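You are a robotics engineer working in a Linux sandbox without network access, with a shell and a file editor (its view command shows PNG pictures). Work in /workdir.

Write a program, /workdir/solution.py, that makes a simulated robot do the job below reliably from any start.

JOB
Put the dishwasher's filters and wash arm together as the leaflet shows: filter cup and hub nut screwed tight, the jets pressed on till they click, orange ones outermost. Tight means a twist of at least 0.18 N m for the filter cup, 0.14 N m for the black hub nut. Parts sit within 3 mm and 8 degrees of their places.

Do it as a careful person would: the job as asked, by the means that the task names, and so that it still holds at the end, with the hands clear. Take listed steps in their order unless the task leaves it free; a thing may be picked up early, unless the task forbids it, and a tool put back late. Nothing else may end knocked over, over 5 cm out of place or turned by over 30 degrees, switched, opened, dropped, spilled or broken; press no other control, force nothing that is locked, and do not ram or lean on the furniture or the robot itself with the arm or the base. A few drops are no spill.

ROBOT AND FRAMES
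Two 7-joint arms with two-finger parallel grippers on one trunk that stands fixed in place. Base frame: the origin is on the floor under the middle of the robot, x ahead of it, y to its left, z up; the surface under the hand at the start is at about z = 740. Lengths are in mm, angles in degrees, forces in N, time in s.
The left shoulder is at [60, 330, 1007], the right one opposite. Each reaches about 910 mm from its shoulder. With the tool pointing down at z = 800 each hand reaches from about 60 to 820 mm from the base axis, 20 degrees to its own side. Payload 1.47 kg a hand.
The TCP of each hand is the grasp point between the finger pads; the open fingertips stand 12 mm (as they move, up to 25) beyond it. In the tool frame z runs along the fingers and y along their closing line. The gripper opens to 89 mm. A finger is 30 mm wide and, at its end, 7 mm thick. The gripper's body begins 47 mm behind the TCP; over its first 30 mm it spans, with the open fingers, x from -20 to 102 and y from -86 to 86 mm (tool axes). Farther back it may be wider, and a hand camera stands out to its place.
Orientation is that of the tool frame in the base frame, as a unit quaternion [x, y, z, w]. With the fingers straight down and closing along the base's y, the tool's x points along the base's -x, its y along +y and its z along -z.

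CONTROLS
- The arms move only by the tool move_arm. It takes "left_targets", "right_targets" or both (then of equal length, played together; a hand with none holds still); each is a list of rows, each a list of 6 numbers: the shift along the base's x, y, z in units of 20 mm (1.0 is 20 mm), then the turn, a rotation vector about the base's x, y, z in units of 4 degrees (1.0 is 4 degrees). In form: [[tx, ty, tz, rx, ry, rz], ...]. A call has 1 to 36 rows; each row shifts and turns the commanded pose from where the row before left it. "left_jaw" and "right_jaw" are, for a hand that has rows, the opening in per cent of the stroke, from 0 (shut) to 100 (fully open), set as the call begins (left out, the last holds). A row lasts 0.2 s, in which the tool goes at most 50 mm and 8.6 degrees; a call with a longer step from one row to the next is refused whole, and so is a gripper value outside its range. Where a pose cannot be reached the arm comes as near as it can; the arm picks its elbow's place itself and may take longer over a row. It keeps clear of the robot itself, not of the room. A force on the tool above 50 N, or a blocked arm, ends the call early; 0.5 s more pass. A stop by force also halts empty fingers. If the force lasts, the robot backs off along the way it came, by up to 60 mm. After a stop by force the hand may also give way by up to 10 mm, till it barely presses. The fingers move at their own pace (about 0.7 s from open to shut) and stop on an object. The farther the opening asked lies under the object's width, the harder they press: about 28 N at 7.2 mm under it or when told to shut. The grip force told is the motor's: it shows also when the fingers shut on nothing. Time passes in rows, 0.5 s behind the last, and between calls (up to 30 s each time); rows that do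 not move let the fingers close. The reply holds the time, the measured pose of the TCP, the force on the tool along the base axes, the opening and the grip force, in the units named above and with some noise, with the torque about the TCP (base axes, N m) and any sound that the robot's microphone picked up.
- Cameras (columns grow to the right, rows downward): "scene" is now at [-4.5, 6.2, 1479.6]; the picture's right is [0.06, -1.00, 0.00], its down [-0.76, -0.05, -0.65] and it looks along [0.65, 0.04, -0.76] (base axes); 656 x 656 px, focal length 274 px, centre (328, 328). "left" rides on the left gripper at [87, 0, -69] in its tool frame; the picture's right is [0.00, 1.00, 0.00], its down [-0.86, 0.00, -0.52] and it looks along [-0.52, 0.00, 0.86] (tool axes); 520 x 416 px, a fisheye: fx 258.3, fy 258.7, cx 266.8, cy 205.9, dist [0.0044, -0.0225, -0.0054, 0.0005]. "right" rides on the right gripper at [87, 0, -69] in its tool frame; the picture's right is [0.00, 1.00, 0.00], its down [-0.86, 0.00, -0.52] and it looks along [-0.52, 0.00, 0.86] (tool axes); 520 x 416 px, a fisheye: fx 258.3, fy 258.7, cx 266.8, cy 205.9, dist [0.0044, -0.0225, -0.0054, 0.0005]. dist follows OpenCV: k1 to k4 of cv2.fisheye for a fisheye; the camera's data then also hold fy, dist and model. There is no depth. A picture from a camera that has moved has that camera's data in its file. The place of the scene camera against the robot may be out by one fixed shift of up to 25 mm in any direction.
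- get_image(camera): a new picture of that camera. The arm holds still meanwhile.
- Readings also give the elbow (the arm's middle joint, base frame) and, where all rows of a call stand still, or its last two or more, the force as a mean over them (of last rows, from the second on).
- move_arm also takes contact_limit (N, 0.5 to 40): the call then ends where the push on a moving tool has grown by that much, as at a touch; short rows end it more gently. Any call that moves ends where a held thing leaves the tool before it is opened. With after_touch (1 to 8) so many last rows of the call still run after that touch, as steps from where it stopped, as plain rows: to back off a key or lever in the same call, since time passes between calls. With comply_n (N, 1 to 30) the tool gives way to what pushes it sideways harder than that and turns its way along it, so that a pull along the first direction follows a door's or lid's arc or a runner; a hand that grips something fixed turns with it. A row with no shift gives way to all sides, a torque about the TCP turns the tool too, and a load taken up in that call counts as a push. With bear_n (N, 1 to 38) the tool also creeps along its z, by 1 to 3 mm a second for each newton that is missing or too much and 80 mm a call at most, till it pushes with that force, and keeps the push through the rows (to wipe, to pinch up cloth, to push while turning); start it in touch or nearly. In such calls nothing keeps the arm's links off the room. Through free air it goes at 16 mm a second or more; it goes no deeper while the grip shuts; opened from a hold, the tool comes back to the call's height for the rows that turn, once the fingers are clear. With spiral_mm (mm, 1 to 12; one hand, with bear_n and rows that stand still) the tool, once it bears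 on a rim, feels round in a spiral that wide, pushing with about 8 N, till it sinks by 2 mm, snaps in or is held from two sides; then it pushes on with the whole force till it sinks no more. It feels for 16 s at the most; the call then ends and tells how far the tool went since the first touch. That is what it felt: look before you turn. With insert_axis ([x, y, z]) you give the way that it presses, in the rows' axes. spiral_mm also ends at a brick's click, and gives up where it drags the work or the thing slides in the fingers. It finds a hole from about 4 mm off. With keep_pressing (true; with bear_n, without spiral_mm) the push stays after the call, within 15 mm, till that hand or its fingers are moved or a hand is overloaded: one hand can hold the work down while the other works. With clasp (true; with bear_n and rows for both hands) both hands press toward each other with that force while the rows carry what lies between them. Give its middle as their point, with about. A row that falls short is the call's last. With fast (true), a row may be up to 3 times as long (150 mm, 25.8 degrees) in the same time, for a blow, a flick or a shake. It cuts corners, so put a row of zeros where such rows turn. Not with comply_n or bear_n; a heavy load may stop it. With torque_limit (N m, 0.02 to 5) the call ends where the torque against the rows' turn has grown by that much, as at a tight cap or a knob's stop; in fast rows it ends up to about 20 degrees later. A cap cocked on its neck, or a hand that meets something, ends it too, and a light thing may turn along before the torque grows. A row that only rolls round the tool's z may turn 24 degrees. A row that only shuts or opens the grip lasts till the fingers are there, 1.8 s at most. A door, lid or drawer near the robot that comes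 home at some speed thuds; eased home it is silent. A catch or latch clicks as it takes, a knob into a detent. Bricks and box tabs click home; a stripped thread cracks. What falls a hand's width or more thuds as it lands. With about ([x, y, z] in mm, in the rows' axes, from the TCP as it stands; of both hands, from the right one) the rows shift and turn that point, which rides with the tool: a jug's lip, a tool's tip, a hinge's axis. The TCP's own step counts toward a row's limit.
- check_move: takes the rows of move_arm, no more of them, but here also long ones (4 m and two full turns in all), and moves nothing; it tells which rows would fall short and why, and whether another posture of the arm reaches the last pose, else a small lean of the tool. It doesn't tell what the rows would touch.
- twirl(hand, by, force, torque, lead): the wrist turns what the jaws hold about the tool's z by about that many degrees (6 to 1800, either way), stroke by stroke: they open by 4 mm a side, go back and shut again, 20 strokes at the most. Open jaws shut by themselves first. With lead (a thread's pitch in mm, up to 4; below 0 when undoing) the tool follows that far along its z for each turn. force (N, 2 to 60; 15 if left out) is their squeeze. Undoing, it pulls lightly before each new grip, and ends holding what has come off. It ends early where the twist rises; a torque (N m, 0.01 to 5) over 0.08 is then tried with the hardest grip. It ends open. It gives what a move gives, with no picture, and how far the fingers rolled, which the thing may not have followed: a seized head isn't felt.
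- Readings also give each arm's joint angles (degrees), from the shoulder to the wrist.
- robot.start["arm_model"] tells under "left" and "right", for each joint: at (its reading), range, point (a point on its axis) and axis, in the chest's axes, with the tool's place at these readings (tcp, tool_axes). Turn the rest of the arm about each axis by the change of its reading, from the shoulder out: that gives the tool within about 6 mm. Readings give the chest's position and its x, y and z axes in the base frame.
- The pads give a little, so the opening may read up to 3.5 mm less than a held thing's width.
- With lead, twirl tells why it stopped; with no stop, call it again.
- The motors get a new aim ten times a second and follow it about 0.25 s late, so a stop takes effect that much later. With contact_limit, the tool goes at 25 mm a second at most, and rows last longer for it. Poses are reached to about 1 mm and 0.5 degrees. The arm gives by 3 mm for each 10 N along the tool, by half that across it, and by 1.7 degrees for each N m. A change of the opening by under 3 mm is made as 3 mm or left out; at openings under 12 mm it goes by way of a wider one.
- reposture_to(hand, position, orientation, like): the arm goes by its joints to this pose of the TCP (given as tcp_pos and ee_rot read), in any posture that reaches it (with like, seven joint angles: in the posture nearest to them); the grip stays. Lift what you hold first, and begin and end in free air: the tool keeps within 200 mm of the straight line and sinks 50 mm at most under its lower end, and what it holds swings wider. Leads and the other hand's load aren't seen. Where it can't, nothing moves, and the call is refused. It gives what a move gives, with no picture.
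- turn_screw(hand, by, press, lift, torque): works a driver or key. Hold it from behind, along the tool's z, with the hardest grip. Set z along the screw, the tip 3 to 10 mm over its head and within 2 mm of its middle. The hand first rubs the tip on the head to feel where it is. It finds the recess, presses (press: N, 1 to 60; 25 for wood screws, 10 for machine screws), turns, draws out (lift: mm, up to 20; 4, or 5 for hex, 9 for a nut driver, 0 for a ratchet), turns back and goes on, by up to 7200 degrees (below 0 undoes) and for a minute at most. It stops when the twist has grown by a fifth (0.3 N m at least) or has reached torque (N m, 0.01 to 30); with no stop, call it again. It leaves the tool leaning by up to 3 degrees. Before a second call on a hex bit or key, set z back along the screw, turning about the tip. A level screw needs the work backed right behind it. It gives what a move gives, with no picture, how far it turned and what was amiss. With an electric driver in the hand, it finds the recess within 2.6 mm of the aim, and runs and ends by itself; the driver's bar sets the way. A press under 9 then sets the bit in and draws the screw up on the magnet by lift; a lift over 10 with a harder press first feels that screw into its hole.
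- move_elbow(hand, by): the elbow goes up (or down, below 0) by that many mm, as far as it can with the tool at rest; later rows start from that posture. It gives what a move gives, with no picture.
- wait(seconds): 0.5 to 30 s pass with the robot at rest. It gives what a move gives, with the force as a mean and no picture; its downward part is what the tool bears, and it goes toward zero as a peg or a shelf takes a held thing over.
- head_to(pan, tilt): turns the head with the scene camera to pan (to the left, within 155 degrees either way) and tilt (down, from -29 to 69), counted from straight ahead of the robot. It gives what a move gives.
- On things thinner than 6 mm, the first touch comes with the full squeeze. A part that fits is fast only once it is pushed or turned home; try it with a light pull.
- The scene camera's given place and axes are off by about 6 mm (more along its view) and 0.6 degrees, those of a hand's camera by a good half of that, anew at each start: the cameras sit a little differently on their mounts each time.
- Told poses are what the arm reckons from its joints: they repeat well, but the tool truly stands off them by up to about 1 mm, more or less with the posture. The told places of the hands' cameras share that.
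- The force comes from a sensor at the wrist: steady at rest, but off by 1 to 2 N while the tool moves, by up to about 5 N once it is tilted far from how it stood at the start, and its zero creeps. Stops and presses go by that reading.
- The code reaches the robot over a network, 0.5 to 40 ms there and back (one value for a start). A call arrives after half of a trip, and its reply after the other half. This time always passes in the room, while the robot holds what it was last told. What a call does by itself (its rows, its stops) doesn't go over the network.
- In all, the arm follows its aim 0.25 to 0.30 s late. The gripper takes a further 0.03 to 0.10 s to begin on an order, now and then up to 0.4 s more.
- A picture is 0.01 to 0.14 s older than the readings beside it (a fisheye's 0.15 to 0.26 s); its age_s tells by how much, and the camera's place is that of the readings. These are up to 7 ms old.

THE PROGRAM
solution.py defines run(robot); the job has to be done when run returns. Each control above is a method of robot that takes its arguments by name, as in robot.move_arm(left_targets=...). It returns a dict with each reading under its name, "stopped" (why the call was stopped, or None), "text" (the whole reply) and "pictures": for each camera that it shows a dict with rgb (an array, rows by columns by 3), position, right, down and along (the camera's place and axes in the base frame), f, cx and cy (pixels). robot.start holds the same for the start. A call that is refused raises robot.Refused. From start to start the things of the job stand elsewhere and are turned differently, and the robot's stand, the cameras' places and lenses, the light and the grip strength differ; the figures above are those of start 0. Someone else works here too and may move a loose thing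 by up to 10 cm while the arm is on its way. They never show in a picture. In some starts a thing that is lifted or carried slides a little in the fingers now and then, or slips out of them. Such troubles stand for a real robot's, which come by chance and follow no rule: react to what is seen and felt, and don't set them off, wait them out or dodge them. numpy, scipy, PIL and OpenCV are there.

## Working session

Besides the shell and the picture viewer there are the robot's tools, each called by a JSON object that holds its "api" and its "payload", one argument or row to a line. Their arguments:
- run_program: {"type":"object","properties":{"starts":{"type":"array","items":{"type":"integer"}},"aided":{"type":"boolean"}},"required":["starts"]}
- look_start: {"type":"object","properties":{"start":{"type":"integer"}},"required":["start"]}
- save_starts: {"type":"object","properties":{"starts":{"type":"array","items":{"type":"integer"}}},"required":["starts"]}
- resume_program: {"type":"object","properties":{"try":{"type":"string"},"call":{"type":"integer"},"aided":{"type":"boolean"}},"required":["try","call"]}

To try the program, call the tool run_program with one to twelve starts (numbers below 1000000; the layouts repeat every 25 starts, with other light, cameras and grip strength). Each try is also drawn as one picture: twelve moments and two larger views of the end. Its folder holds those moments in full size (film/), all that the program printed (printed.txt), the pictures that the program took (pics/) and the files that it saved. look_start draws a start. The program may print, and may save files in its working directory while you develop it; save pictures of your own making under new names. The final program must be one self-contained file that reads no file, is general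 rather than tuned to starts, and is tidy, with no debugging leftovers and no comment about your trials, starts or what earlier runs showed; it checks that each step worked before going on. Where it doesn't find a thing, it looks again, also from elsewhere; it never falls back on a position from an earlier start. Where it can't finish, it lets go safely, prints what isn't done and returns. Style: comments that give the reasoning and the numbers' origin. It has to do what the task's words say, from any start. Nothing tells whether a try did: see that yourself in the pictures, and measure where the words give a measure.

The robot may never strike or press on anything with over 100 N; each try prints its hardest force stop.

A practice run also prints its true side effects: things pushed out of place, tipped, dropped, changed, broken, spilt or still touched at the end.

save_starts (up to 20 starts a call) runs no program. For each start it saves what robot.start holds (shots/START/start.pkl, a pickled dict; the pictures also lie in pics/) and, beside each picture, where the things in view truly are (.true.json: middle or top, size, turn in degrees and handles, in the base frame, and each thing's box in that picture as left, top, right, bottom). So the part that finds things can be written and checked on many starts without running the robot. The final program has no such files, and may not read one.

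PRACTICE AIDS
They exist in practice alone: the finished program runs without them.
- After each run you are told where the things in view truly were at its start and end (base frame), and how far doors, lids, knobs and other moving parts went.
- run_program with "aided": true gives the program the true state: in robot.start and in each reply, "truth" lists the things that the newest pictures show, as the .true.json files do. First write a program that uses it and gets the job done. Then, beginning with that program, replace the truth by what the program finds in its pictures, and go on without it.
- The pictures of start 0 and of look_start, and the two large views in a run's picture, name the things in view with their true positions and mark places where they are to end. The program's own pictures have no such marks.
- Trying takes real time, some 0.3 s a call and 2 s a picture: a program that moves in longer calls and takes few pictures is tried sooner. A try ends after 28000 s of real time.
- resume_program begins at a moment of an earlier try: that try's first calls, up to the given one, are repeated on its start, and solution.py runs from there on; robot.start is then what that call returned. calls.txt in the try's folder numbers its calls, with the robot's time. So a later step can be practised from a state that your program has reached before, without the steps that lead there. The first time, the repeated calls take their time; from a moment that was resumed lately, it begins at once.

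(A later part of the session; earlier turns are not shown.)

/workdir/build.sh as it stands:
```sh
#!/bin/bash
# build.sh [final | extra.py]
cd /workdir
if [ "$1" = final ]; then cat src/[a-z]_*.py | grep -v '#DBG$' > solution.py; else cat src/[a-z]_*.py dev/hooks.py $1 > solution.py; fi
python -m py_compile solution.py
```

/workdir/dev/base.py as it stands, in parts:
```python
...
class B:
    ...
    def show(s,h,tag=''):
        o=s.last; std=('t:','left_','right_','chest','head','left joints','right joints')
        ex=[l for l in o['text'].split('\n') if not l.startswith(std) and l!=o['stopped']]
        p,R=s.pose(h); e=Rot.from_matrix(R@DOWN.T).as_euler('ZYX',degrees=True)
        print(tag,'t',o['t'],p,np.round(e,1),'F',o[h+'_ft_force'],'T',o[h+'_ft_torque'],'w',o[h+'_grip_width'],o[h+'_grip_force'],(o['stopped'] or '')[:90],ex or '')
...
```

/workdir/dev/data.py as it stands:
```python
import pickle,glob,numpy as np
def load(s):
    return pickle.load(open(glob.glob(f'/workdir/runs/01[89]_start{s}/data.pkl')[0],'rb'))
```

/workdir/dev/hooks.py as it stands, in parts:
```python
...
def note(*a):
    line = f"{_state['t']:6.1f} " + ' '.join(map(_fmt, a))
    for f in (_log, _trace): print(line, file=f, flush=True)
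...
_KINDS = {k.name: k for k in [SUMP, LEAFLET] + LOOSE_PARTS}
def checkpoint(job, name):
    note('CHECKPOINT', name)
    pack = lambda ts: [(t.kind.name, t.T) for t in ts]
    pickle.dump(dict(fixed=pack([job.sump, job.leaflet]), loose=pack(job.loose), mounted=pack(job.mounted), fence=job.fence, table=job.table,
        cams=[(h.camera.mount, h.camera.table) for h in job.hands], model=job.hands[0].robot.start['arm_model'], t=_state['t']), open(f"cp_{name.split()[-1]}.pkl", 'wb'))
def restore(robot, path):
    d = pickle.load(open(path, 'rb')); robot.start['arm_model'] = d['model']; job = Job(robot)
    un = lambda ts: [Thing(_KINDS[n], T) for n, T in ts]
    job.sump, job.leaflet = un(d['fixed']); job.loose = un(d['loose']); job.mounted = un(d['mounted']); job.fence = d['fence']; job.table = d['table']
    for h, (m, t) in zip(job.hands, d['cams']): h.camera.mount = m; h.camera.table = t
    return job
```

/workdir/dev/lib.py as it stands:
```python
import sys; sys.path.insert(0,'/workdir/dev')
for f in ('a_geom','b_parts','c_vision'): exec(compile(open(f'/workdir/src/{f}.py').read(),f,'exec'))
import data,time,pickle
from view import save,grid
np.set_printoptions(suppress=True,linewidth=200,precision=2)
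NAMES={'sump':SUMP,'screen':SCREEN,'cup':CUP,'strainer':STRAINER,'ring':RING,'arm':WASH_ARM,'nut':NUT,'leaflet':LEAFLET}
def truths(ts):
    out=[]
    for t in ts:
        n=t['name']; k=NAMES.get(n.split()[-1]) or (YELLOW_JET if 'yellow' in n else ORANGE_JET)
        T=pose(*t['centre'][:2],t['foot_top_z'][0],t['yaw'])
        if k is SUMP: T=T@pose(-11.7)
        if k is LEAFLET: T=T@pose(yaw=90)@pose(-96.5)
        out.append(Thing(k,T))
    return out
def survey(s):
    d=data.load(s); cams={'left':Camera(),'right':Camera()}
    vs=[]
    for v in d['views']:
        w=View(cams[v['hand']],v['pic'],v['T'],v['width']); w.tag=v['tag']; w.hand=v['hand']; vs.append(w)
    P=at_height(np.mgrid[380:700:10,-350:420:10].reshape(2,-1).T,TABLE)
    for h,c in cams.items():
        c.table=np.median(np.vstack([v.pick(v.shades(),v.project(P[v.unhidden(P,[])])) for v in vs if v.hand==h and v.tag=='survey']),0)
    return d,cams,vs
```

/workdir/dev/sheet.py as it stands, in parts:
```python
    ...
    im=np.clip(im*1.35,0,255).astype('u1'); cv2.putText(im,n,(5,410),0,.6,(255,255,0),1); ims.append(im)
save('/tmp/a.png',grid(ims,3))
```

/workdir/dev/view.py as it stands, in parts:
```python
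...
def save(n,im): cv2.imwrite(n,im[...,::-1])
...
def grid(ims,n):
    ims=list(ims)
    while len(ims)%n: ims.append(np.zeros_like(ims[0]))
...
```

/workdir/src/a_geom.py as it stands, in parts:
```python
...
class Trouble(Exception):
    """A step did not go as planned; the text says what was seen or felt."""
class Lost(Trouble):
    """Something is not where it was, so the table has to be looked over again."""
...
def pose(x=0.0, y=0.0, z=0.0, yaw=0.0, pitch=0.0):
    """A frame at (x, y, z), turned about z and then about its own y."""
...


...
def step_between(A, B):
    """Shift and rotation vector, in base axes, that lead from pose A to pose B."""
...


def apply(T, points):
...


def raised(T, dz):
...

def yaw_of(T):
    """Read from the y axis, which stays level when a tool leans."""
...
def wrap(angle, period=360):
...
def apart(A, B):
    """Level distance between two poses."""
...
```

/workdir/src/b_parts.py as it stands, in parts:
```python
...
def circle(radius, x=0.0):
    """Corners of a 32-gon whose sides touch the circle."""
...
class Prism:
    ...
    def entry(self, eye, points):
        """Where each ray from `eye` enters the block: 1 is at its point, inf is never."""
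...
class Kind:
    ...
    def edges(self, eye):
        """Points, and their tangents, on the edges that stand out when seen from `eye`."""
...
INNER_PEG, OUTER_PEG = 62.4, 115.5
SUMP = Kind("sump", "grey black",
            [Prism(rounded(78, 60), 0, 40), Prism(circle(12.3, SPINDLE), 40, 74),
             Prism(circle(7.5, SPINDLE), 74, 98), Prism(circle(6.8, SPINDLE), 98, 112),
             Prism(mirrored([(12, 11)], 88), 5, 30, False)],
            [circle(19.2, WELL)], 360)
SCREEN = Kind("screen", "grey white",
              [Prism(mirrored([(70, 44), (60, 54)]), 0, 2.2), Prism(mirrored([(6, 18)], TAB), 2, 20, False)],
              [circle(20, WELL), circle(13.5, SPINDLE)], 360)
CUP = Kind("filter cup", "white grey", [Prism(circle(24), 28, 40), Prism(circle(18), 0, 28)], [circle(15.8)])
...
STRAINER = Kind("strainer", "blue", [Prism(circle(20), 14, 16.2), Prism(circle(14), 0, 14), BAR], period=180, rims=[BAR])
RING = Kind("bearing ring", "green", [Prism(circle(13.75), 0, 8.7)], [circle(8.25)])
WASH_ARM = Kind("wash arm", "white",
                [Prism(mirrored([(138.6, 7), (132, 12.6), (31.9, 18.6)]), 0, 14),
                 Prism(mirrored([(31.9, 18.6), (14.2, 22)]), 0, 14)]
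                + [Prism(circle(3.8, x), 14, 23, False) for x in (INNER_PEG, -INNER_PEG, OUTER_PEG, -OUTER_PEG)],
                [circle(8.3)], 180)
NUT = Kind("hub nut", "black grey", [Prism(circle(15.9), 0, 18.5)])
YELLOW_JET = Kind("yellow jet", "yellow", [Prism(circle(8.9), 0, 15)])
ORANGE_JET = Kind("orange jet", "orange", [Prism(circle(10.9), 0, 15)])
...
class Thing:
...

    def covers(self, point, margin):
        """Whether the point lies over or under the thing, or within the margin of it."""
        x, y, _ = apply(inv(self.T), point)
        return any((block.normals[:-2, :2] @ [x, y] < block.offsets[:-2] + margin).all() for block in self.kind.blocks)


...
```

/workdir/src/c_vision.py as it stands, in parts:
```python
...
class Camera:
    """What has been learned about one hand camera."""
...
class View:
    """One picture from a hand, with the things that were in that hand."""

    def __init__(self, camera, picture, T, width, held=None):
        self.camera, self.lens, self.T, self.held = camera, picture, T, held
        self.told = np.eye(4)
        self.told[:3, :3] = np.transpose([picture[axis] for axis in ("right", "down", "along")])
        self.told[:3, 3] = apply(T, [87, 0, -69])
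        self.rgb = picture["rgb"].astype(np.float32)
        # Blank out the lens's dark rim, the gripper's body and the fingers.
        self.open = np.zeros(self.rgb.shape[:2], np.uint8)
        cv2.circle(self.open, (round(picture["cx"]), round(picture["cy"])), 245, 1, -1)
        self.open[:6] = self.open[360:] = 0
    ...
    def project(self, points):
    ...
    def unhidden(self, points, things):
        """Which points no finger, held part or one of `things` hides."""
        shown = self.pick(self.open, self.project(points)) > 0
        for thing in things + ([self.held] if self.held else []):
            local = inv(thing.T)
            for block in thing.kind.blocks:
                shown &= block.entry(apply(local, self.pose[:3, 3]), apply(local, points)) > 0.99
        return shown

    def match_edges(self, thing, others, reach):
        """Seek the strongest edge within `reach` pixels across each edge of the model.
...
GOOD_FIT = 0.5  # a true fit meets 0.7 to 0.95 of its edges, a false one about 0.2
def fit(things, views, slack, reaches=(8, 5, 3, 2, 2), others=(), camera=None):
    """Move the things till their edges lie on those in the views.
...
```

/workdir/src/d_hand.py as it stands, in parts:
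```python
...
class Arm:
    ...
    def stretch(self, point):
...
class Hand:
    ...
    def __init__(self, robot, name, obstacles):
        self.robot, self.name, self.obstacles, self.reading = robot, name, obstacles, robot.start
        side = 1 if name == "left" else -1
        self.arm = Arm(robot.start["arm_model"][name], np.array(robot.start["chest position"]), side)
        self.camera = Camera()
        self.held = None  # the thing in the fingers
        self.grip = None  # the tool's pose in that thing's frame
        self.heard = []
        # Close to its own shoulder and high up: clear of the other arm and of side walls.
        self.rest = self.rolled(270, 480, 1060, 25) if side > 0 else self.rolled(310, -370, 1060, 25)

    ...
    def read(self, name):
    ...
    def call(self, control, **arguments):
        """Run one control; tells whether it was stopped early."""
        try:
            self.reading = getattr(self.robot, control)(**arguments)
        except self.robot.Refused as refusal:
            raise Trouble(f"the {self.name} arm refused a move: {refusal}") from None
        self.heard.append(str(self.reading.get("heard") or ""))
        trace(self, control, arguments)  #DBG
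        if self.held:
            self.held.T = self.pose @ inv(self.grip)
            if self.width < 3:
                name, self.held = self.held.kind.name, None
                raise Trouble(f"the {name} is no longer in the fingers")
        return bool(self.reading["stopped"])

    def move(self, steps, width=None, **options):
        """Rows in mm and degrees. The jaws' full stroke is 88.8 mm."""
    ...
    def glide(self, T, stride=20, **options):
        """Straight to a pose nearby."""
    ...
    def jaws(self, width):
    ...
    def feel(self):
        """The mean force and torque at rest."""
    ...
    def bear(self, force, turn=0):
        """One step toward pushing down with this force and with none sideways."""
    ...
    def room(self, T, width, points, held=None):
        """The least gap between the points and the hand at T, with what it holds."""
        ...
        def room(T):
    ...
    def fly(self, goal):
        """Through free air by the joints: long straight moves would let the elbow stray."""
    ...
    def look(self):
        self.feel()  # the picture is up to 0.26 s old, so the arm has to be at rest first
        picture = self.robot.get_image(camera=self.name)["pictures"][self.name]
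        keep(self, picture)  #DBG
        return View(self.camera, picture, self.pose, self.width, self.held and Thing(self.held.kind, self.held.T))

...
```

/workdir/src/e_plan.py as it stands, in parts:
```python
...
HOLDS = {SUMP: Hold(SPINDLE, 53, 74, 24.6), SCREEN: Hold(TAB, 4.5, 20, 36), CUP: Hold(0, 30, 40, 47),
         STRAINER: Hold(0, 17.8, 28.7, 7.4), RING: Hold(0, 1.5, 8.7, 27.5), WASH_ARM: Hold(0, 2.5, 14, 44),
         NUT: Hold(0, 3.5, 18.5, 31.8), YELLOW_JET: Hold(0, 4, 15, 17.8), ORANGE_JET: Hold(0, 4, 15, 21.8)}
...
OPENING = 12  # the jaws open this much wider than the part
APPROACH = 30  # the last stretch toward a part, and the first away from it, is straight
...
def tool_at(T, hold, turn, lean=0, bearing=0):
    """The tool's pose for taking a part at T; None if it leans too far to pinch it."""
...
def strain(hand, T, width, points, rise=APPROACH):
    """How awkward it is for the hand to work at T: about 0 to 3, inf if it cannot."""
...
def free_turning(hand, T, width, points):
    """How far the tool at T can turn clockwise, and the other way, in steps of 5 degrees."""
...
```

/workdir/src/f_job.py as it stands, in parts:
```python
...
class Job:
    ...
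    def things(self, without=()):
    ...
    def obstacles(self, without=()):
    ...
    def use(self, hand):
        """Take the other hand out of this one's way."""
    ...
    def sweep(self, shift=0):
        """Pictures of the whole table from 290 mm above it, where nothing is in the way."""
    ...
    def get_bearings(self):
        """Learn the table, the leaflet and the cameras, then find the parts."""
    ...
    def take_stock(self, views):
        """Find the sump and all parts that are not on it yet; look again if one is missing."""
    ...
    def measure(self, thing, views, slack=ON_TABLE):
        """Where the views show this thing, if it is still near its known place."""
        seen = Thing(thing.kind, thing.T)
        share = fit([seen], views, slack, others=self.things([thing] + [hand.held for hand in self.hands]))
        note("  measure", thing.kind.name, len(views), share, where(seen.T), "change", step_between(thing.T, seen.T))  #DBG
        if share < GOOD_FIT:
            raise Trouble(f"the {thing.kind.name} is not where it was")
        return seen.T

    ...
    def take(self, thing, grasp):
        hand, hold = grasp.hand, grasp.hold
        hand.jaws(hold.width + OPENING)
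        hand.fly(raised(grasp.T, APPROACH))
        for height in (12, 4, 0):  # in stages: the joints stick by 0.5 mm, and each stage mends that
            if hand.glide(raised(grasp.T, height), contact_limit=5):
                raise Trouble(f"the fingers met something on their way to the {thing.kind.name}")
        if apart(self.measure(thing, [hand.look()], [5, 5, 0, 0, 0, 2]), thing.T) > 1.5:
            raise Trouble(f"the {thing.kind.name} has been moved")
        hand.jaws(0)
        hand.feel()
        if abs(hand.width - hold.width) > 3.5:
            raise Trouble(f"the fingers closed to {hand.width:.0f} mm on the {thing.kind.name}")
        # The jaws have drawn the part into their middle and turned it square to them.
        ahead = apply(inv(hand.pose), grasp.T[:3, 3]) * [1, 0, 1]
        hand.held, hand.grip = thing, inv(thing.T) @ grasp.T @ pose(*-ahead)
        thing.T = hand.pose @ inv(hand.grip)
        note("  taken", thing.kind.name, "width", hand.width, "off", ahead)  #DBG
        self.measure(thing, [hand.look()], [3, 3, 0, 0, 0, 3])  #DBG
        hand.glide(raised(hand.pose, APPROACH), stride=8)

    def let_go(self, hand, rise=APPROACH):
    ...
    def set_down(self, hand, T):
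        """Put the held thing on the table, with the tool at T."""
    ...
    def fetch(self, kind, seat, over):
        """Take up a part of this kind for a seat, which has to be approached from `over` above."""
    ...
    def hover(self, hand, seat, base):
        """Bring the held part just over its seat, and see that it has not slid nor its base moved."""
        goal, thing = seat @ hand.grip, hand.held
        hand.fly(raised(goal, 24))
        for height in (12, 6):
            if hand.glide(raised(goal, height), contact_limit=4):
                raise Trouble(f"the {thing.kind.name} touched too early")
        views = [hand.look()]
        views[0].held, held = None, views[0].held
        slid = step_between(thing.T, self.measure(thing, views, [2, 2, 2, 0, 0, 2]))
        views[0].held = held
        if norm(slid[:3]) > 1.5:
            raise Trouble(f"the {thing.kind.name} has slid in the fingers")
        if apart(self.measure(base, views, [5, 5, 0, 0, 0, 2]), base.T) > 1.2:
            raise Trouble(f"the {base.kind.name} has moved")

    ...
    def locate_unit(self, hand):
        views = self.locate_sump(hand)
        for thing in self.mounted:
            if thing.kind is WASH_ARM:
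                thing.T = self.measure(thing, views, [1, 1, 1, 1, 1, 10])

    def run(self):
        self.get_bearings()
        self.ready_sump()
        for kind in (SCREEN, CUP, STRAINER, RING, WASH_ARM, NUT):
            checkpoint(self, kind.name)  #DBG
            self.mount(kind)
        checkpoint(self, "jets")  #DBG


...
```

{"api": "run_program", "payload": {
  "starts": [8]
}}

```text
start 8: the program crashed; ended at 222 s after 162 calls; force stops 0; side effects: sa screen is still touched; picture: runs/021_start8/film.png
truly, at the start (base frame, mm): dishwasher sump middle [469.0, -7.0, 796.0], turned 143.0 degrees; steel filter screen middle [489.0, 233.0, 750.0], turned -106.0 degrees; blue strainer middle [655.0, 44.0, 754.0], turned 30.0 degrees; green bearing ring middle [752.0, 309.0, 744.0], turned -174.0 degrees; white wash arm middle [633.0, -201.0, 751.0], turned -88.0 degrees; filter cup middle [576.0, 366.0, 760.0], turned 111.0 degrees; black hub nut middle [715.0, -183.0, 749.0], turned -39.0 degrees; yellow jet middle [550.0, -320.0, 747.0], turned 55.0 degrees; yellow jet middle [449.0, -183.0, 747.0], turned 86.0 degrees; orange jet middle [340.0, -204.0, 747.0], turned 9.0 degrees; orange jet middle [552.0, -160.0, 747.0], turned 130.0 degrees
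truly, at the end (base frame, mm): dishwasher sump middle [469.0, -7.0, 796.0], turned 143.0 degrees; steel filter screen middle [478.0, -14.0, 866.0], turned 143.0 degrees; blue strainer middle [655.0, 44.0, 754.0], turned 30.0 degrees; green bearing ring middle [752.0, 309.0, 744.0], turned -174.0 degrees; white wash arm middle [633.0, -201.0, 751.0], turned -88.0 degrees; filter cup middle [576.0, 366.0, 760.0], turned 111.0 degrees; black hub nut middle [715.0, -183.0, 749.0], turned -39.0 degrees; yellow jet middle [550.0, -320.0, 747.0], turned 55.0 degrees; yellow jet middle [449.0, -183.0, 747.0], turned 86.0 degrees; orange jet middle [340.0, -204.0, 747.0], turned 9.0 degrees; orange jet middle [552.0, -160.0, 747.0], turned 130.0 degrees; leaflet middle [865.0, 46.0, 873.0], turned -90.0 degrees
Traceback (most recent call last):
  File "solution.py", line 1065, in run
    Job(robot).run()
    ~~~~~~~~~~~~~~^^
  File "solution.py", line 1060, in run
    self.mount(kind)
    ~~~~~~~~~~^^^^^^
  File "solution.py", line 993, in mount
    self.hover(hand, raised(rest, seat.over - seat.rest), self.sump)
    ~~~~~~~~~~^^^^^^^^^^^^^^^^^^^^^^^^^^^^^^^^^^^^^^^^^^^^^^^^^^^^^^
  File "solution.py", line 984, in hover
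    raise Trouble(f"the {thing.kind.name} has slid in the fingers")
<run_path>.Trouble: the screen has slid in the fingers
```

```bash
cd /workdir; cat runs/021_start8/log.txt; tail -32 runs/021_start8/trace.txt | cut -c1-200; cat > dev/show.py <<'E'
# show.py run n [n...] : pictures with held part's model edges
exec(open('/workdir/dev/lib.py').read())
import glob
KINDS={k.name:k for k in list(NAMES.values())+[YELLOW_JET,ORANGE_JET]}
def loadview(run,n):
    d=pickle.load(open(glob.glob(f'/workdir/runs/{run}*/v{int(n):03d}.pkl')[0],'rb'))
    c=Camera(); c.mount=d['mount']; c.table=d['table']
    v=View(c,d['pic'],d['T'],d['width']); v.inhand=d['held'] and Thing(KINDS[d['held'][0]],d['held'][1]); return v
def draw(v,things,z=2,box=None):
    im=cv2.resize(np.clip(v.rgb*1.3,0,255).astype('u1'),None,fx=z,fy=z,interpolation=cv2.INTER_CUBIC)
    for t in things:
        P,_=t.kind.edges(apply(inv(t.T),v.pose[:3,3])); W=apply(t.T,P)
        for u,ok in zip(v.project(W),v.unhidden(W,[])): cv2.circle(im,tuple(((u+.5)*z-.5).round().astype(int).tolist()),1,(255,0,255) if ok else (0,255,255),-1)
    return im if box is None else im[box[1]*z:box[3]*z,box[0]*z:box[2]*z]
if __name__=='__main__':
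    vs=[loadview(sys.argv[1],n) for n in sys.argv[2:]]
    save('/tmp/a.png',grid([draw(v,[v.inhand] if v.inhand else [],2 if len(vs)<5 else 1) for v in vs],2 if len(vs)<5 else 4))
E
ls runs/021_start8/v* | tail -1
```

```text
 132.0 calibrated right 0.83 [ 0.65  1.59 -2.71 -0.04  0.29  0.44]
 162.1 calibrated left 0.68 [ 0.72  0.23  6.02 -0.4   0.19 -0.24]
 162.1 stock [('leaflet', '(768.0,46.0,740.0;0.0)'), ('sump', '(479.0,-14.4,739.7;143.2)'), ('screen', '(489.0,233.8,740.0;-105.9)'), ('wash arm', '(633.7,-202.1,740.3;92.0)'), ('filter cup', '(575.7,366.4,739.8;-13.8)'), ('strainer', '(655.7,43.1,739.3;29.7)'), ('bearing ring', '(752.6,310.0,740.1;2.3)'), ('yellow jet', '(550.1,-321.4,739.6;-2.4)'), ('yellow jet', '(448.8,-183.3,739.6;-1.8)'), ('orange jet', '(552.6,-160.5,739.7;4.1)'), ('orange jet', '(340.1,-204.2,739.8;-2.9)'), ('hub nut', '(716.1,-184.3,739.5;-3.5)')] missing []
 162.1 CHECKPOINT screen
 162.1 fetch screen left turn 0
 188.1   measure sump 3 0.89 (478.7,-13.4,740.1;143.4) change [-0.3   1.04  0.43  0.   -0.    0.24]
 198.8   measure screen 3 0.92 (488.8,233.5,740.1;-105.9) change [-0.2  -0.28  0.12 -0.    0.   -0.04]
 209.1   measure screen 1 0.90 (489.2,233.5,740.1;-105.9) change [ 0.41  0.02 -0.    0.   -0.    0.05]
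 211.7   taken screen width 36.00 off [ 0.02 -0.    0.34]
 212.7   measure screen 1 0.91 (489.1,233.3,739.7;-106.1) change [0.08 0.17 0.   0.   0.   0.01]
 221.6   measure screen 1 0.58 (478.2,-13.6,855.8;144.6) change [-0.22  0.25 -2.68  0.    0.    1.25]
 190.5   > l wait [0.5] (474.7,182.3,825.1;-79.7) F[0.6, -0.1, 0.1] T[0.01, 0.11, 0.01] w88.8  
         pic 44
 193.6   > l repo [] (474.6,182.4,825.1;160.2) F[0.6, -0.1, 0.0] T[0.02, 0.12, -0.01] w88.8  
 194.6   > l wait [0.5] (474.5,182.5,825.2;160.3) F[0.5, -0.1, 0.0] T[0.02, 0.1, -0.01] w88.8  
         pic 45
 197.8   > l repo [] (474.3,182.7,824.8;40.2) F[0.9, -0.3, -0.2] T[0.06, 0.15, 0.0] w88.8  
 198.8   > l wait [0.5] (474.3,182.5,824.8;40.3) F[0.8, -0.3, -0.2] T[0.05, 0.14, 0.0] w88.8  
         pic 46
 198.8   measure screen 3 0.92 (488.8,233.5,740.1;-105.9) change [-0.2  -0.28  0.12 -0.    0.   -0.04]
 200.1   > l move [[0.0, 0.0, 0.0, 0.0, 0.0, 0.0], 54.054054054054056] (474.3,182.5,824.8;40.3) F[0.9, -0.4, -0.1] T[0.06, 0.15, 0.0] w48.5  
 205.1   > l repo [] (474.1,181.8,799.2;-106.0) F[0.8, -0.1, -0.4] T[0.02, 0.14, 0.0] w48.5  
 206.4   > l move [5, [0.0, 0.4, -18.0, -0.1, 0.1, 0.1]] (474.5,182.2,781.0;-106.1) F[0.3, -0.2, 0.1] T[0.04, 0.07, 0.0] w48.5  
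 207.2   > l move [5, [-0.4, 0.0, -7.8, -0.0, 0.0, 0.2]] (473.1,182.9,773.0;-105.7) F[0.8, 0.2, -0.1] T[-0.02, 0.13, 0.0] w48.5  
 208.0   > l move [5, [1.0, -0.7, -3.8, -0.2, 0.0, -0.3]] (474.3,182.2,769.4;-106.3) F[0.3, -0.1, 0.0] T[0.03, 0.06, 0.0] w48.5  
 209.1   > l wait [0.5] (474.2,182.2,769.5;-106.1) F[0.6, -0.2, 0.0] T[0.04, 0.1, 0.0] w48.5  
         pic 47
 209.1   measure screen 1 0.90 (489.2,233.5,740.1;-105.9) change [ 0.41  0.02 -0.    0.   -0.    0.05]
 210.7   > l move [[0.0, 0.0, 0.0, 0.0, 0.0, 0.0], 0.0] (474.3,182.2,769.5;-106.1) F[0.5, -0.6, 0.0] T[0.06, 0.09, 0.01] w36.0  
 211.7   > l wait [0.5] (474.2,182.2,769.5;-106.1) F[0.4, 0.1, -0.2] T[-0.04, 0.04, 0.01] w36.0  
 211.7   taken screen width 36.00 off [ 0.02 -0.    0.34]
 212.7   > l wait [0.5] (474.2,182.2,769.5;-106.1) F[0.5, 0.2, -0.6] T[-0.05, 0.09, 0.0] w36.0  
         pic 48
 212.7   measure screen 1 0.91 (489.1,233.3,739.7;-106.1) change [0.08 0.17 0.   0.   0.   0.01]
 214.1   > l move [[0.0, 0.0, 30.0, 0.0, 0.0, 0.0]] (474.4,182.5,799.4;-106.1) F[0.4, -0.4, -1.1] T[0.04, 0.06, 0.01] w36.0  
 215.4   > l repo [] (474.7,181.9,910.7;-106.1) F[0.5, -0.5, -0.7] T[0.04, 0.1, 0.0] w36.0  
 217.9   > l repo [] (435.3,18.3,909.9;143.2) F[0.7, -0.1, -0.7] T[0.04, 0.14, 0.01] w36.0  
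 218.7   > l repo [] (435.3,18.7,905.5;143.4) F[0.4, -0.2, -1.1] T[0.05, 0.09, 0.01] w36.0  
 219.8   > l move [4, [0.6, -0.3, -12.0, -0.1, -0.1, 0.1]] (436.5,18.7,893.1;143.4) F[0.5, -0.4, -0.3] T[0.08, 0.12, -0.01] w36.0  
 220.6   > l move [4, [-0.6, -0.3, -5.6, 0.3, 0.0, 0.1]] (435.5,17.8,887.8;143.4) F[0.3, -0.7, -0.9] T[0.13, 0.08, 0.0] w36.0  
 221.6   > l wait [0.5] (435.7,17.9,888.0;143.4) F[0.2, -0.7, -1.1] T[0.13, 0.07, 0.0] w36.0  
         pic 49
 221.6   measure screen 1 0.58 (478.2,-13.6,855.8;144.6) change [-0.22  0.25 -2.68  0.    0.    1.25]
runs/021_start8/v049.pkl
```

```bash
cd /workdir; python dev/show.py 021 48 49; cat > /tmp/t.py <<'E'
__name__='x'
exec(open('/workdir/dev/show.py').read())
v=loadview('021',49); t=v.inhand; T0=t.T
print(fit([t],[v],[2,2,2,4,4,2]), step_between(np.eye(4),inv(T0)@t.T))
E
python /tmp/t.py
```

```text
0.75 [ 0.23 -0.   -2.45 -0.33 -2.45  0.13]
```

View /tmp/a.png

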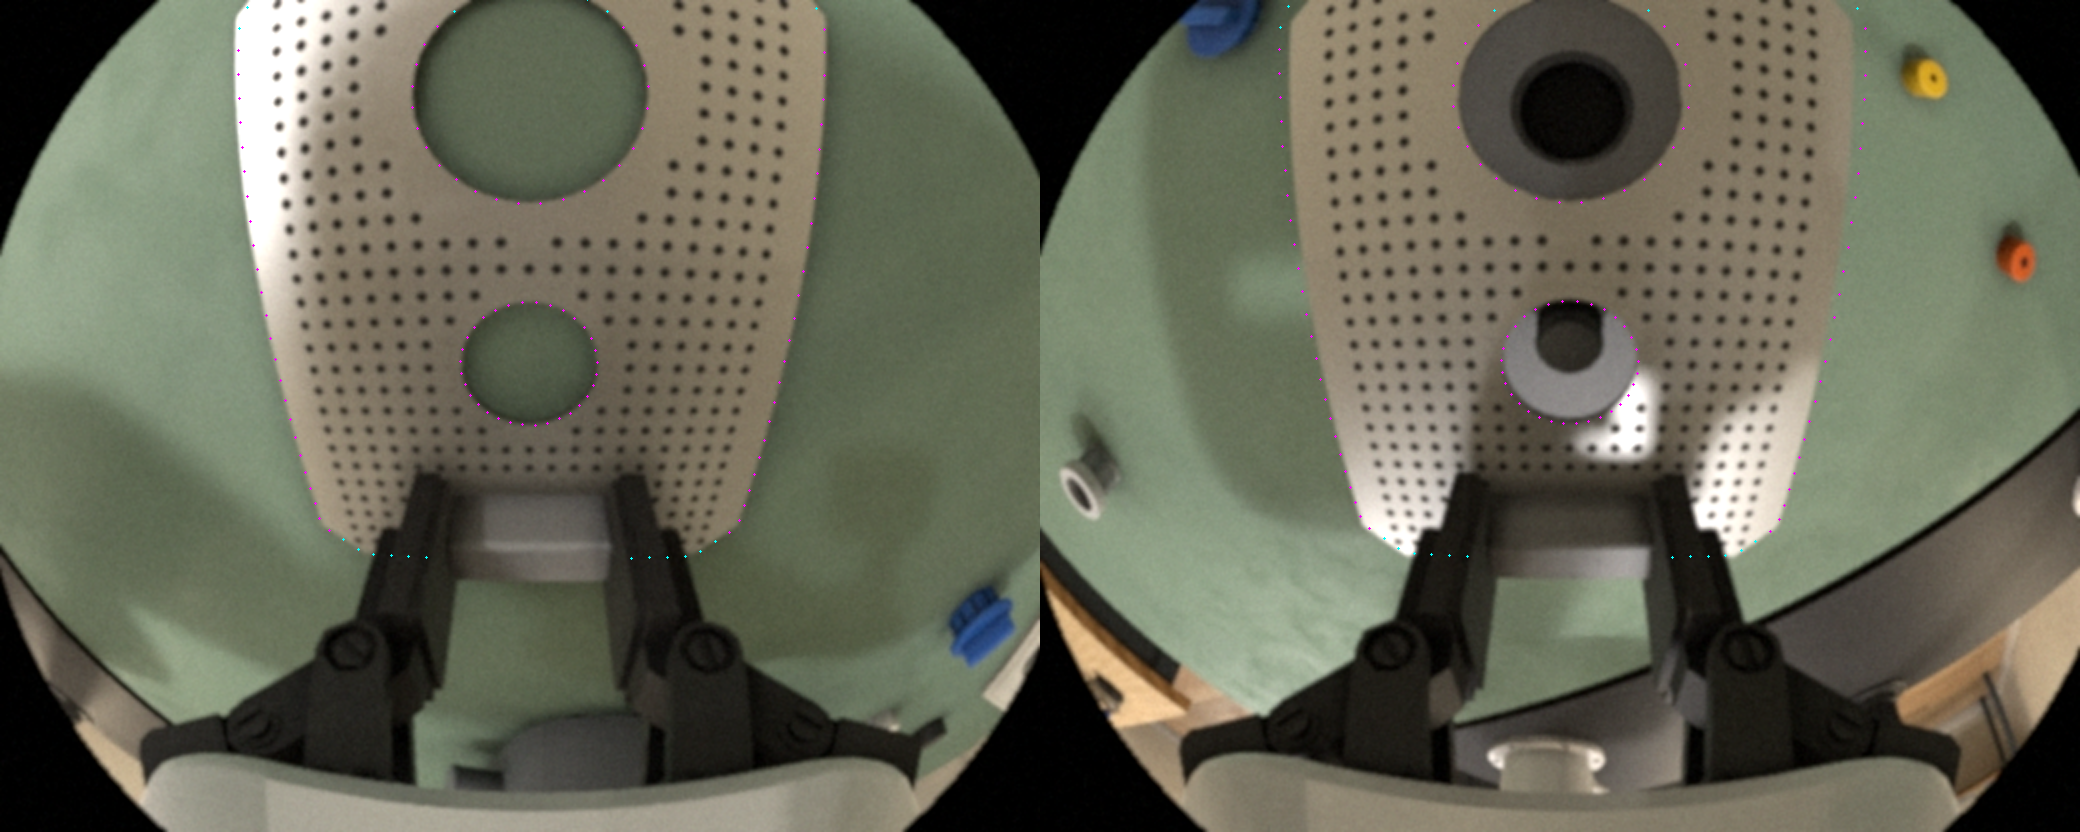

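```bash
cd /workdir; python - <<'E'
s=open('src/b_parts.py').read()
s=s.replace('''    def covers(self''','''    def hides(self, eye, points):
        """Which points it hides from `eye`. Only the screen is thin enough to see through."""
        eye, points = apply(inv(self.T), eye), apply(inv(self.T), points)
        hidden = np.min([block.entry(eye, points) for block in self.kind.blocks], 0) < 0.99
        for hole in self.kind.holes if self.kind is SCREEN else []:
            hidden &= hole.entry(eye, points) > 0.99
        return hidden

    def covers(self''')
open('src/b_parts.py','w').write(s)
s=open('src/c_vision.py').read()
s=s.replace('''        for thing in things + ([self.held] if self.held else []):
            local = inv(thing.T)
            for block in thing.kind.blocks:
                shown &= block.entry(apply(local, self.pose[:3, 3]), apply(local, points)) > 0.99
        return shown''','''        for thing in things:
            shown &= ~thing.hides(self.pose[:3, 3], points)
        return shown''')
s=s.replace('Which points no finger, held part or one of `things` hides.','Which points neither a finger nor one of `things` hides.')
s=s.replace('''    """One picture from a hand, with the things that were in that hand."""

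    def __init__(self, camera, picture, T, width, held=None):
        self.camera, self.lens, self.T, self.held = camera, picture, T, held''','''    """One picture from a hand that was at T with its jaws that wide."""

    def __init__(self, camera, picture, T, width):
        self.camera, self.lens, self.T = camera, picture, T''')
open('src/c_vision.py','w').write(s)
s=open('src/d_hand.py').read()
s=s.replace(', self.held and Thing(self.held.kind, self.held.T))',')')
s=s.replace('''        self.heard = []
''','''        self.came_from = None  # the tool's pose where it took that thing
        self.heard = []
''')
s=s.replace('''raise Trouble(f"the {name} is no longer in the fingers")''','''raise Lost(f"the {name} is no longer in the fingers")''')
open('src/d_hand.py','w').write(s)

s=open('src/f_job.py').read()
s=s.replace("others=self.things([thing] + [hand.held for hand in self.hands]))","others=self.things([thing]))")
s=s.replace('''raise Trouble(f"the {thing.kind.name} is not where it was")''','''raise Lost(f"the {thing.kind.name} is not where it was")''')
s=s.replace('''        hand.held, hand.grip = thing, inv(thing.T) @ grasp.T @ pose(*-ahead)
''','''        hand.held, hand.grip, hand.came_from = thing, inv(thing.T) @ grasp.T @ pose(*-ahead), hand.pose
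''')
i=s.index('        views = [hand.look()]\n        views[0].held'); j=s.index('        if apart(self.measure(base')
s=s[:i]+'''        views, hold, seen = [hand.look()], HOLDS[thing.kind], Thing(thing.kind, thing.T)
        share = fit([seen], views, [2, 2, 2, 3, 3, 2])
        slid = step_between(*(T @ pose(hold.x, 0, hold.tips) for T in (thing.T, seen.T)))
        note("  inhand", thing.kind.name, share, slid[:3] @ hand.pose[:3, :3], slid[3:] @ hand.pose[:3, :3])  #DBG
        if share < GOOD_FIT or norm(slid[:3]) > 1.5 or norm(slid[3:]) > 5:
            raise Trouble(f"the {thing.kind.name} has slid in the fingers")
'''+s[j:]
i=s.index('    def run(self):')
s=s[:i]+'''    def wash_arm(self):
        return next(thing for thing in self.mounted if thing.kind is WASH_ARM)

    def line_up(self, end):
        """Turn the wash arm along the sump, with this end (1 or -1 on its x) over the well."""
        arm, hold = self.wash_arm(), HOLDS[WASH_ARM]
        points = self.obstacles([arm])
        hand = min(self.hands, key=lambda h: h.arm.stretch(arm.T[:3, 3]))
        for _ in range(4):
            turn = wrap(yaw_of(self.sump.T) + (180 if end > 0 else 0) - yaw_of(arm.T))
            if abs(turn) < 3:
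                return
            turn = -abs(turn) if abs(turn) > 150 and turn < 0 else turn - 360 if turn > 150 else turn
            options = []
            for way in (0, 180):
                T = tool_at(arm.T, hold, way)
                if strain(hand, T, hold.width + OPENING, points) < math.inf:
                    ahead, back = free_turning(hand, T, hold.width + OPENING, points)
                    options.append((float(np.clip(turn, -ahead, back)), T))
            if not options:
                raise Trouble("the hand cannot take the wash arm's hub")
            turn, T = max(options, key=lambda option: abs(option[0]))
            self.use(hand).jaws(hold.width + OPENING)
            hand.fly(raised(T, APPROACH))
            for height in (12, 4, 0):
                if hand.glide(raised(T, height), contact_limit=5):
                    raise Trouble("the fingers met something on their way to the hub")
            hand.jaws(0)
            count = math.ceil(abs(turn) / 10)
            hand.move([[0, 0, 0, 0, 0, turn / count]] * count)
            spun = pose(*arm.T[:3, 3]) @ pose(yaw=yaw_of(hand.pose) - yaw_of(T)) @ pose(*-arm.T[:3, 3])
            for thing in self.mounted:
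                if thing.kind in (WASH_ARM, YELLOW_JET, ORANGE_JET):
                    thing.T = spun @ thing.T
            self.let_go(hand)
            self.locate_unit(hand)

    def press_jet(self, kind, x):
        """Press a jet onto the wash arm's peg at x."""
        arm = self.wash_arm()
        hand, thing = self.fetch(kind, arm.T @ pose(x, 0, 14), 9)
        seat = arm.T @ pose(x, 0, 14)
        self.hover(hand, raised(seat, 9), arm)
        checkpoint(self, f"press{x:.0f}", hand)  #DBG
        self.push_home(hand, x)
        self.loose.remove(thing)
        self.mounted.append(thing)
        thing.T = seat
        self.let_go(hand)
        views = self.locate_unit(hand)
        self.measure(thing, views, [2, 2, 3, 5, 5, 0])

    def push_home(self, hand, x):
        arm = self.wash_arm()
        goal, hub = arm.T @ pose(x, 0, 14) @ hand.grip, arm.T @ pose(z=7)
        for height in (12, 10, 8.5):
            hand.glide(raised(goal, height), contact_limit=4)
        hand.heard = []
        for tilt in np.arange(1, 8, 1):
            T = hub @ pose(pitch=np.sign(x) * tilt) @ inv(hub) @ raised(goal, 7.5)
            hand.glide(T)
            force = hand.feel()
            note("  rock", tilt, force, step_between(T, hand.pose))  #DBG
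            if force[2] > 2.5:
                break
        for force in range(6, 34, 2):
            note("  press", force, hand.bear(force), step_between(T, hand.pose))  #DBG
            if "snap" in "".join(hand.heard):
                break
        for _ in range(4):
            hand.bear(0)

    def persist(self, step, *arguments):
        """Carry out a step; where it goes wrong, free the hands, look again and repeat it."""
        lost = False
        for _ in range(4):
            try:
                self.free_hands()
                if lost:
                    self.take_stock(self.sweep())
                return step(*arguments)
            except Trouble as trouble:
                print(f"Trying again: {trouble}.")
                note("TROUBLE", trouble)  #DBG
                lost = isinstance(trouble, Lost)
        raise Trouble("it went wrong too often")

    def free_hands(self):
        for hand in self.hands:
            if hand.held:
                self.set_down(hand, hand.came_from)
            elif hand.room(hand.pose, hand.width, self.obstacles()) < 20:
                self.let_go(hand, 45)

    def run(self):
        self.get_bearings()
        self.persist(self.ready_sump)
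        for kind in (SCREEN, CUP, STRAINER, RING, WASH_ARM, NUT):
            checkpoint(self, kind.name)  #DBG
            self.persist(self.mount, kind)
        self.jets()

    def jets(self):
        checkpoint(self, "jets")  #DBG
        self.persist(self.line_up, -1)
        for kind, x in ((YELLOW_JET, INNER_PEG), (YELLOW_JET, -INNER_PEG), (ORANGE_JET, -OUTER_PEG), (ORANGE_JET, OUTER_PEG)):
            if kind is ORANGE_JET:
                self.persist(self.line_up, np.sign(x))
            self.persist(self.press_jet, kind, x)


def run(robot):
    job = Job(robot)
    try:
        job.run()
    except Trouble as trouble:
        print(f"Not done: {trouble}.")
'''
s=s.replace('''                thing.T = self.measure(thing, views, [1, 1, 1, 1, 1, 10])
''','''                thing.T = self.measure(thing, views, [1, 1, 1, 1, 1, 10])
        return views
''')
open('src/f_job.py','w').write(s)
s=open('dev/hooks.py').read()
s=s.replace("def checkpoint(job, name):","def checkpoint(job, name, hand=None):").replace("t=_state['t']), open(f\"cp_","t=_state['t'], hand=hand and (job.hands.index(hand), job.loose.index(hand.held), hand.grip, hand.came_from)), open(f\"cp_")
s=s.replace("    return job\n","    if d['hand']:\n        h = job.active = job.hands[d['hand'][0]]; h.held = job.loose[d['hand'][1]]; h.grip, h.came_from = d['hand'][2:]\n    return job\n")
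open('dev/hooks.py','w').write(s)
E
./build.sh
```

```text
(no output)
```

{"api": "run_program", "payload": {
  "starts": [8]
}}

```text
start 8: the program ran to its end; ended at 623 s after 446 calls; force stops 0; side effects: none; picture: runs/022_start8/film.png
truly, at the start (base frame, mm): dishwasher sump middle [469.0, -7.0, 796.0], turned 143.0 degrees; steel filter screen middle [489.0, 233.0, 750.0], turned -106.0 degrees; blue strainer middle [655.0, 44.0, 754.0], turned 30.0 degrees; green bearing ring middle [752.0, 309.0, 744.0], turned -174.0 degrees; white wash arm middle [633.0, -201.0, 751.0], turned -88.0 degrees; filter cup middle [576.0, 366.0, 760.0], turned 111.0 degrees; black hub nut middle [715.0, -183.0, 749.0], turned -39.0 degrees; yellow jet middle [550.0, -320.0, 747.0], turned 55.0 degrees; yellow jet middle [449.0, -183.0, 747.0], turned 86.0 degrees; orange jet middle [340.0, -204.0, 747.0], turned 9.0 degrees; orange jet middle [552.0, -160.0, 747.0], turned 130.0 degrees
truly, at the end (base frame, mm): dishwasher sump middle [469.0, -7.0, 796.0], turned 143.0 degrees; steel filter screen middle [479.0, -13.0, 790.0], turned 144.0 degrees; blue strainer middle [655.0, 44.0, 754.0], turned 30.0 degrees; green bearing ring middle [752.0, 309.0, 744.0], turned -174.0 degrees; white wash arm middle [633.0, -201.0, 751.0], turned -88.0 degrees; filter cup middle [576.0, 366.0, 760.0], turned 111.0 degrees; black hub nut middle [715.0, -183.0, 749.0], turned -39.0 degrees; yellow jet middle [550.0, -320.0, 747.0], turned 55.0 degrees; yellow jet middle [449.0, -183.0, 747.0], turned 86.0 degrees; orange jet middle [340.0, -204.0, 747.0], turned 9.0 degrees; orange jet middle [552.0, -160.0, 747.0], turned 130.0 degrees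; leaflet middle [865.0, 46.0, 873.0], turned -90.0 degrees
Trying again: the sump is not where it was.
Trying again: the sump is not where it was.
Trying again: the sump is not where it was.
Trying again: the sump is not where it was.
Not done: it went wrong too often.
```

```bash
cd /workdir; tail -n +4 runs/022_start8/log.txt | cut -c1-170
```

```text
 162.4 CHECKPOINT screen
 162.4 fetch screen left turn 0
 188.5   measure sump 3 0.86 (478.7,-13.4,740.2;143.4) change [-0.28  0.9   0.44  0.   -0.    0.24]
 199.2   measure screen 3 0.89 (489.1,233.4,740.3;-106.0) change [ 0.01 -0.38  0.27 -0.   -0.   -0.07]
 209.5   measure screen 1 0.92 (489.3,233.2,740.3;-106.0) change [ 0.2  -0.15  0.    0.   -0.    0.06]
 212.1   taken screen width 36.00 off [ 0.19 -0.    0.08]
 213.1   measure screen 1 0.96 (489.3,233.0,740.2;-105.8) change [-0.14 -0.22  0.   -0.    0.    0.25]
 221.1   inhand screen 0.77 [-0.1   0.42 -0.18] [ 0.16 -0.01 -0.35]
 221.1   measure sump 1 0.91 (478.6,-13.8,740.2;143.4) change [-0.08 -0.4   0.   -0.   -0.   -0.04]
 231.5   seated screen short -0.09 off [ 0.37  0.05 -0.09  0.18  0.18  0.11] F [0.  0.1 0.4]
 247.9   measure sump 3 0.53 (478.6,-13.4,739.8;144.0) change [-0.11  0.02 -0.33 -0.   -0.    0.61]
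 247.9   measure screen 3 0.80 (479.0,-12.7,780.2;143.8) change [ 0.41  0.7   0.37  0.2   0.05 -0.23]
 247.9 CHECKPOINT filter cup
 247.9 fetch filter cup left turn 315
 257.7   measure sump 3 0.49 (478.7,-13.4,740.0;144.1) change [ 0.17  0.01  0.2  -0.   -0.    0.07]
 257.7 TROUBLE the sump is not where it was
 354.9 stock [('leaflet', '(768.0,46.0,740.0;0.0)'), ('sump', '(479.2,-13.4,740.0;143.2)'), ('screen', '(479.2,-13.4,780.0;143.2)'), ('wash arm', '(633.7,-202.1,740.3;92.
 354.9 fetch filter cup left turn 315
 378.2   measure sump 3 0.43 (478.4,-13.6,739.3;144.4) change [-0.78 -0.2  -0.72 -0.   -0.    1.17]
 378.2 TROUBLE the sump is not where it was
 477.2 stock [('leaflet', '(768.0,46.0,740.0;0.0)'), ('sump', '(479.0,-13.7,739.5;143.2)'), ('screen', '(479.0,-13.7,779.5;143.2)'), ('wash arm', '(633.6,-202.2,740.4;92.
 477.2 fetch filter cup left turn 315
 499.6   measure sump 3 0.42 (478.4,-13.6,738.5;144.2) change [-0.61  0.15 -0.98 -0.   -0.    1.05]
 499.6 TROUBLE the sump is not where it was
 599.3 stock [('leaflet', '(768.0,46.0,740.0;0.0)'), ('sump', '(479.1,-13.7,739.2;143.2)'), ('screen', '(479.1,-13.7,779.2;143.2)'), ('wash arm', '(633.7,-202.2,740.4;92.
 599.3 fetch filter cup left turn 315
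 622.8   measure sump 3 0.37 (478.4,-13.7,738.1;144.7) change [-0.7  -0.03 -1.08 -0.   -0.    1.51]
 622.8 TROUBLE the sump is not where it was
```

```bash
cd /workdir; grep -n "pic \|measure sump" runs/022_start8/trace.txt | sed -n 48,64p | cut -c1-100; cat > /tmp/t.py <<'E'
__name__='x'
exec(open('/workdir/dev/show.py').read())
vs=[loadview('022',n) for n in (50,51,52)]
S=Thing(SUMP,pose(478.7,-13.4,740.2,143.4))
ims=[]
for v in vs:
    im=draw(v,[S]); P,U,N,n=v.match_edges(S,[Thing(SCREEN,raised(S.T,40))],8)
    for u in U: cv2.circle(im,tuple(((u+.5)*2-.5).round().astype(int).tolist()),1,(255,255,0),-1)
    ims.append(im)
save('/tmp/a.png',grid(ims,2))
E
python /tmp/t.py
```

```text
157:         pic 47
163:         pic 48
171:         pic 49
173: 221.1   measure sump 1 0.91 (478.6,-13.8,740.2;143.4) change [-0.08 -0.4   0.   -0.   -0.   -0.
188:         pic 50
191:         pic 51
194:         pic 52
195: 247.9   measure sump 3 0.53 (478.6,-13.4,739.8;144.0) change [-0.11  0.02 -0.33 -0.   -0.    0.
200:         pic 53
203:         pic 54
206:         pic 55
207: 257.7   measure sump 3 0.49 (478.7,-13.4,740.0;144.1) change [ 0.17  0.01  0.2  -0.   -0.    0.
212:         pic 56
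215:         pic 57
218:         pic 58
221:         pic 59
224:         pic 60
```

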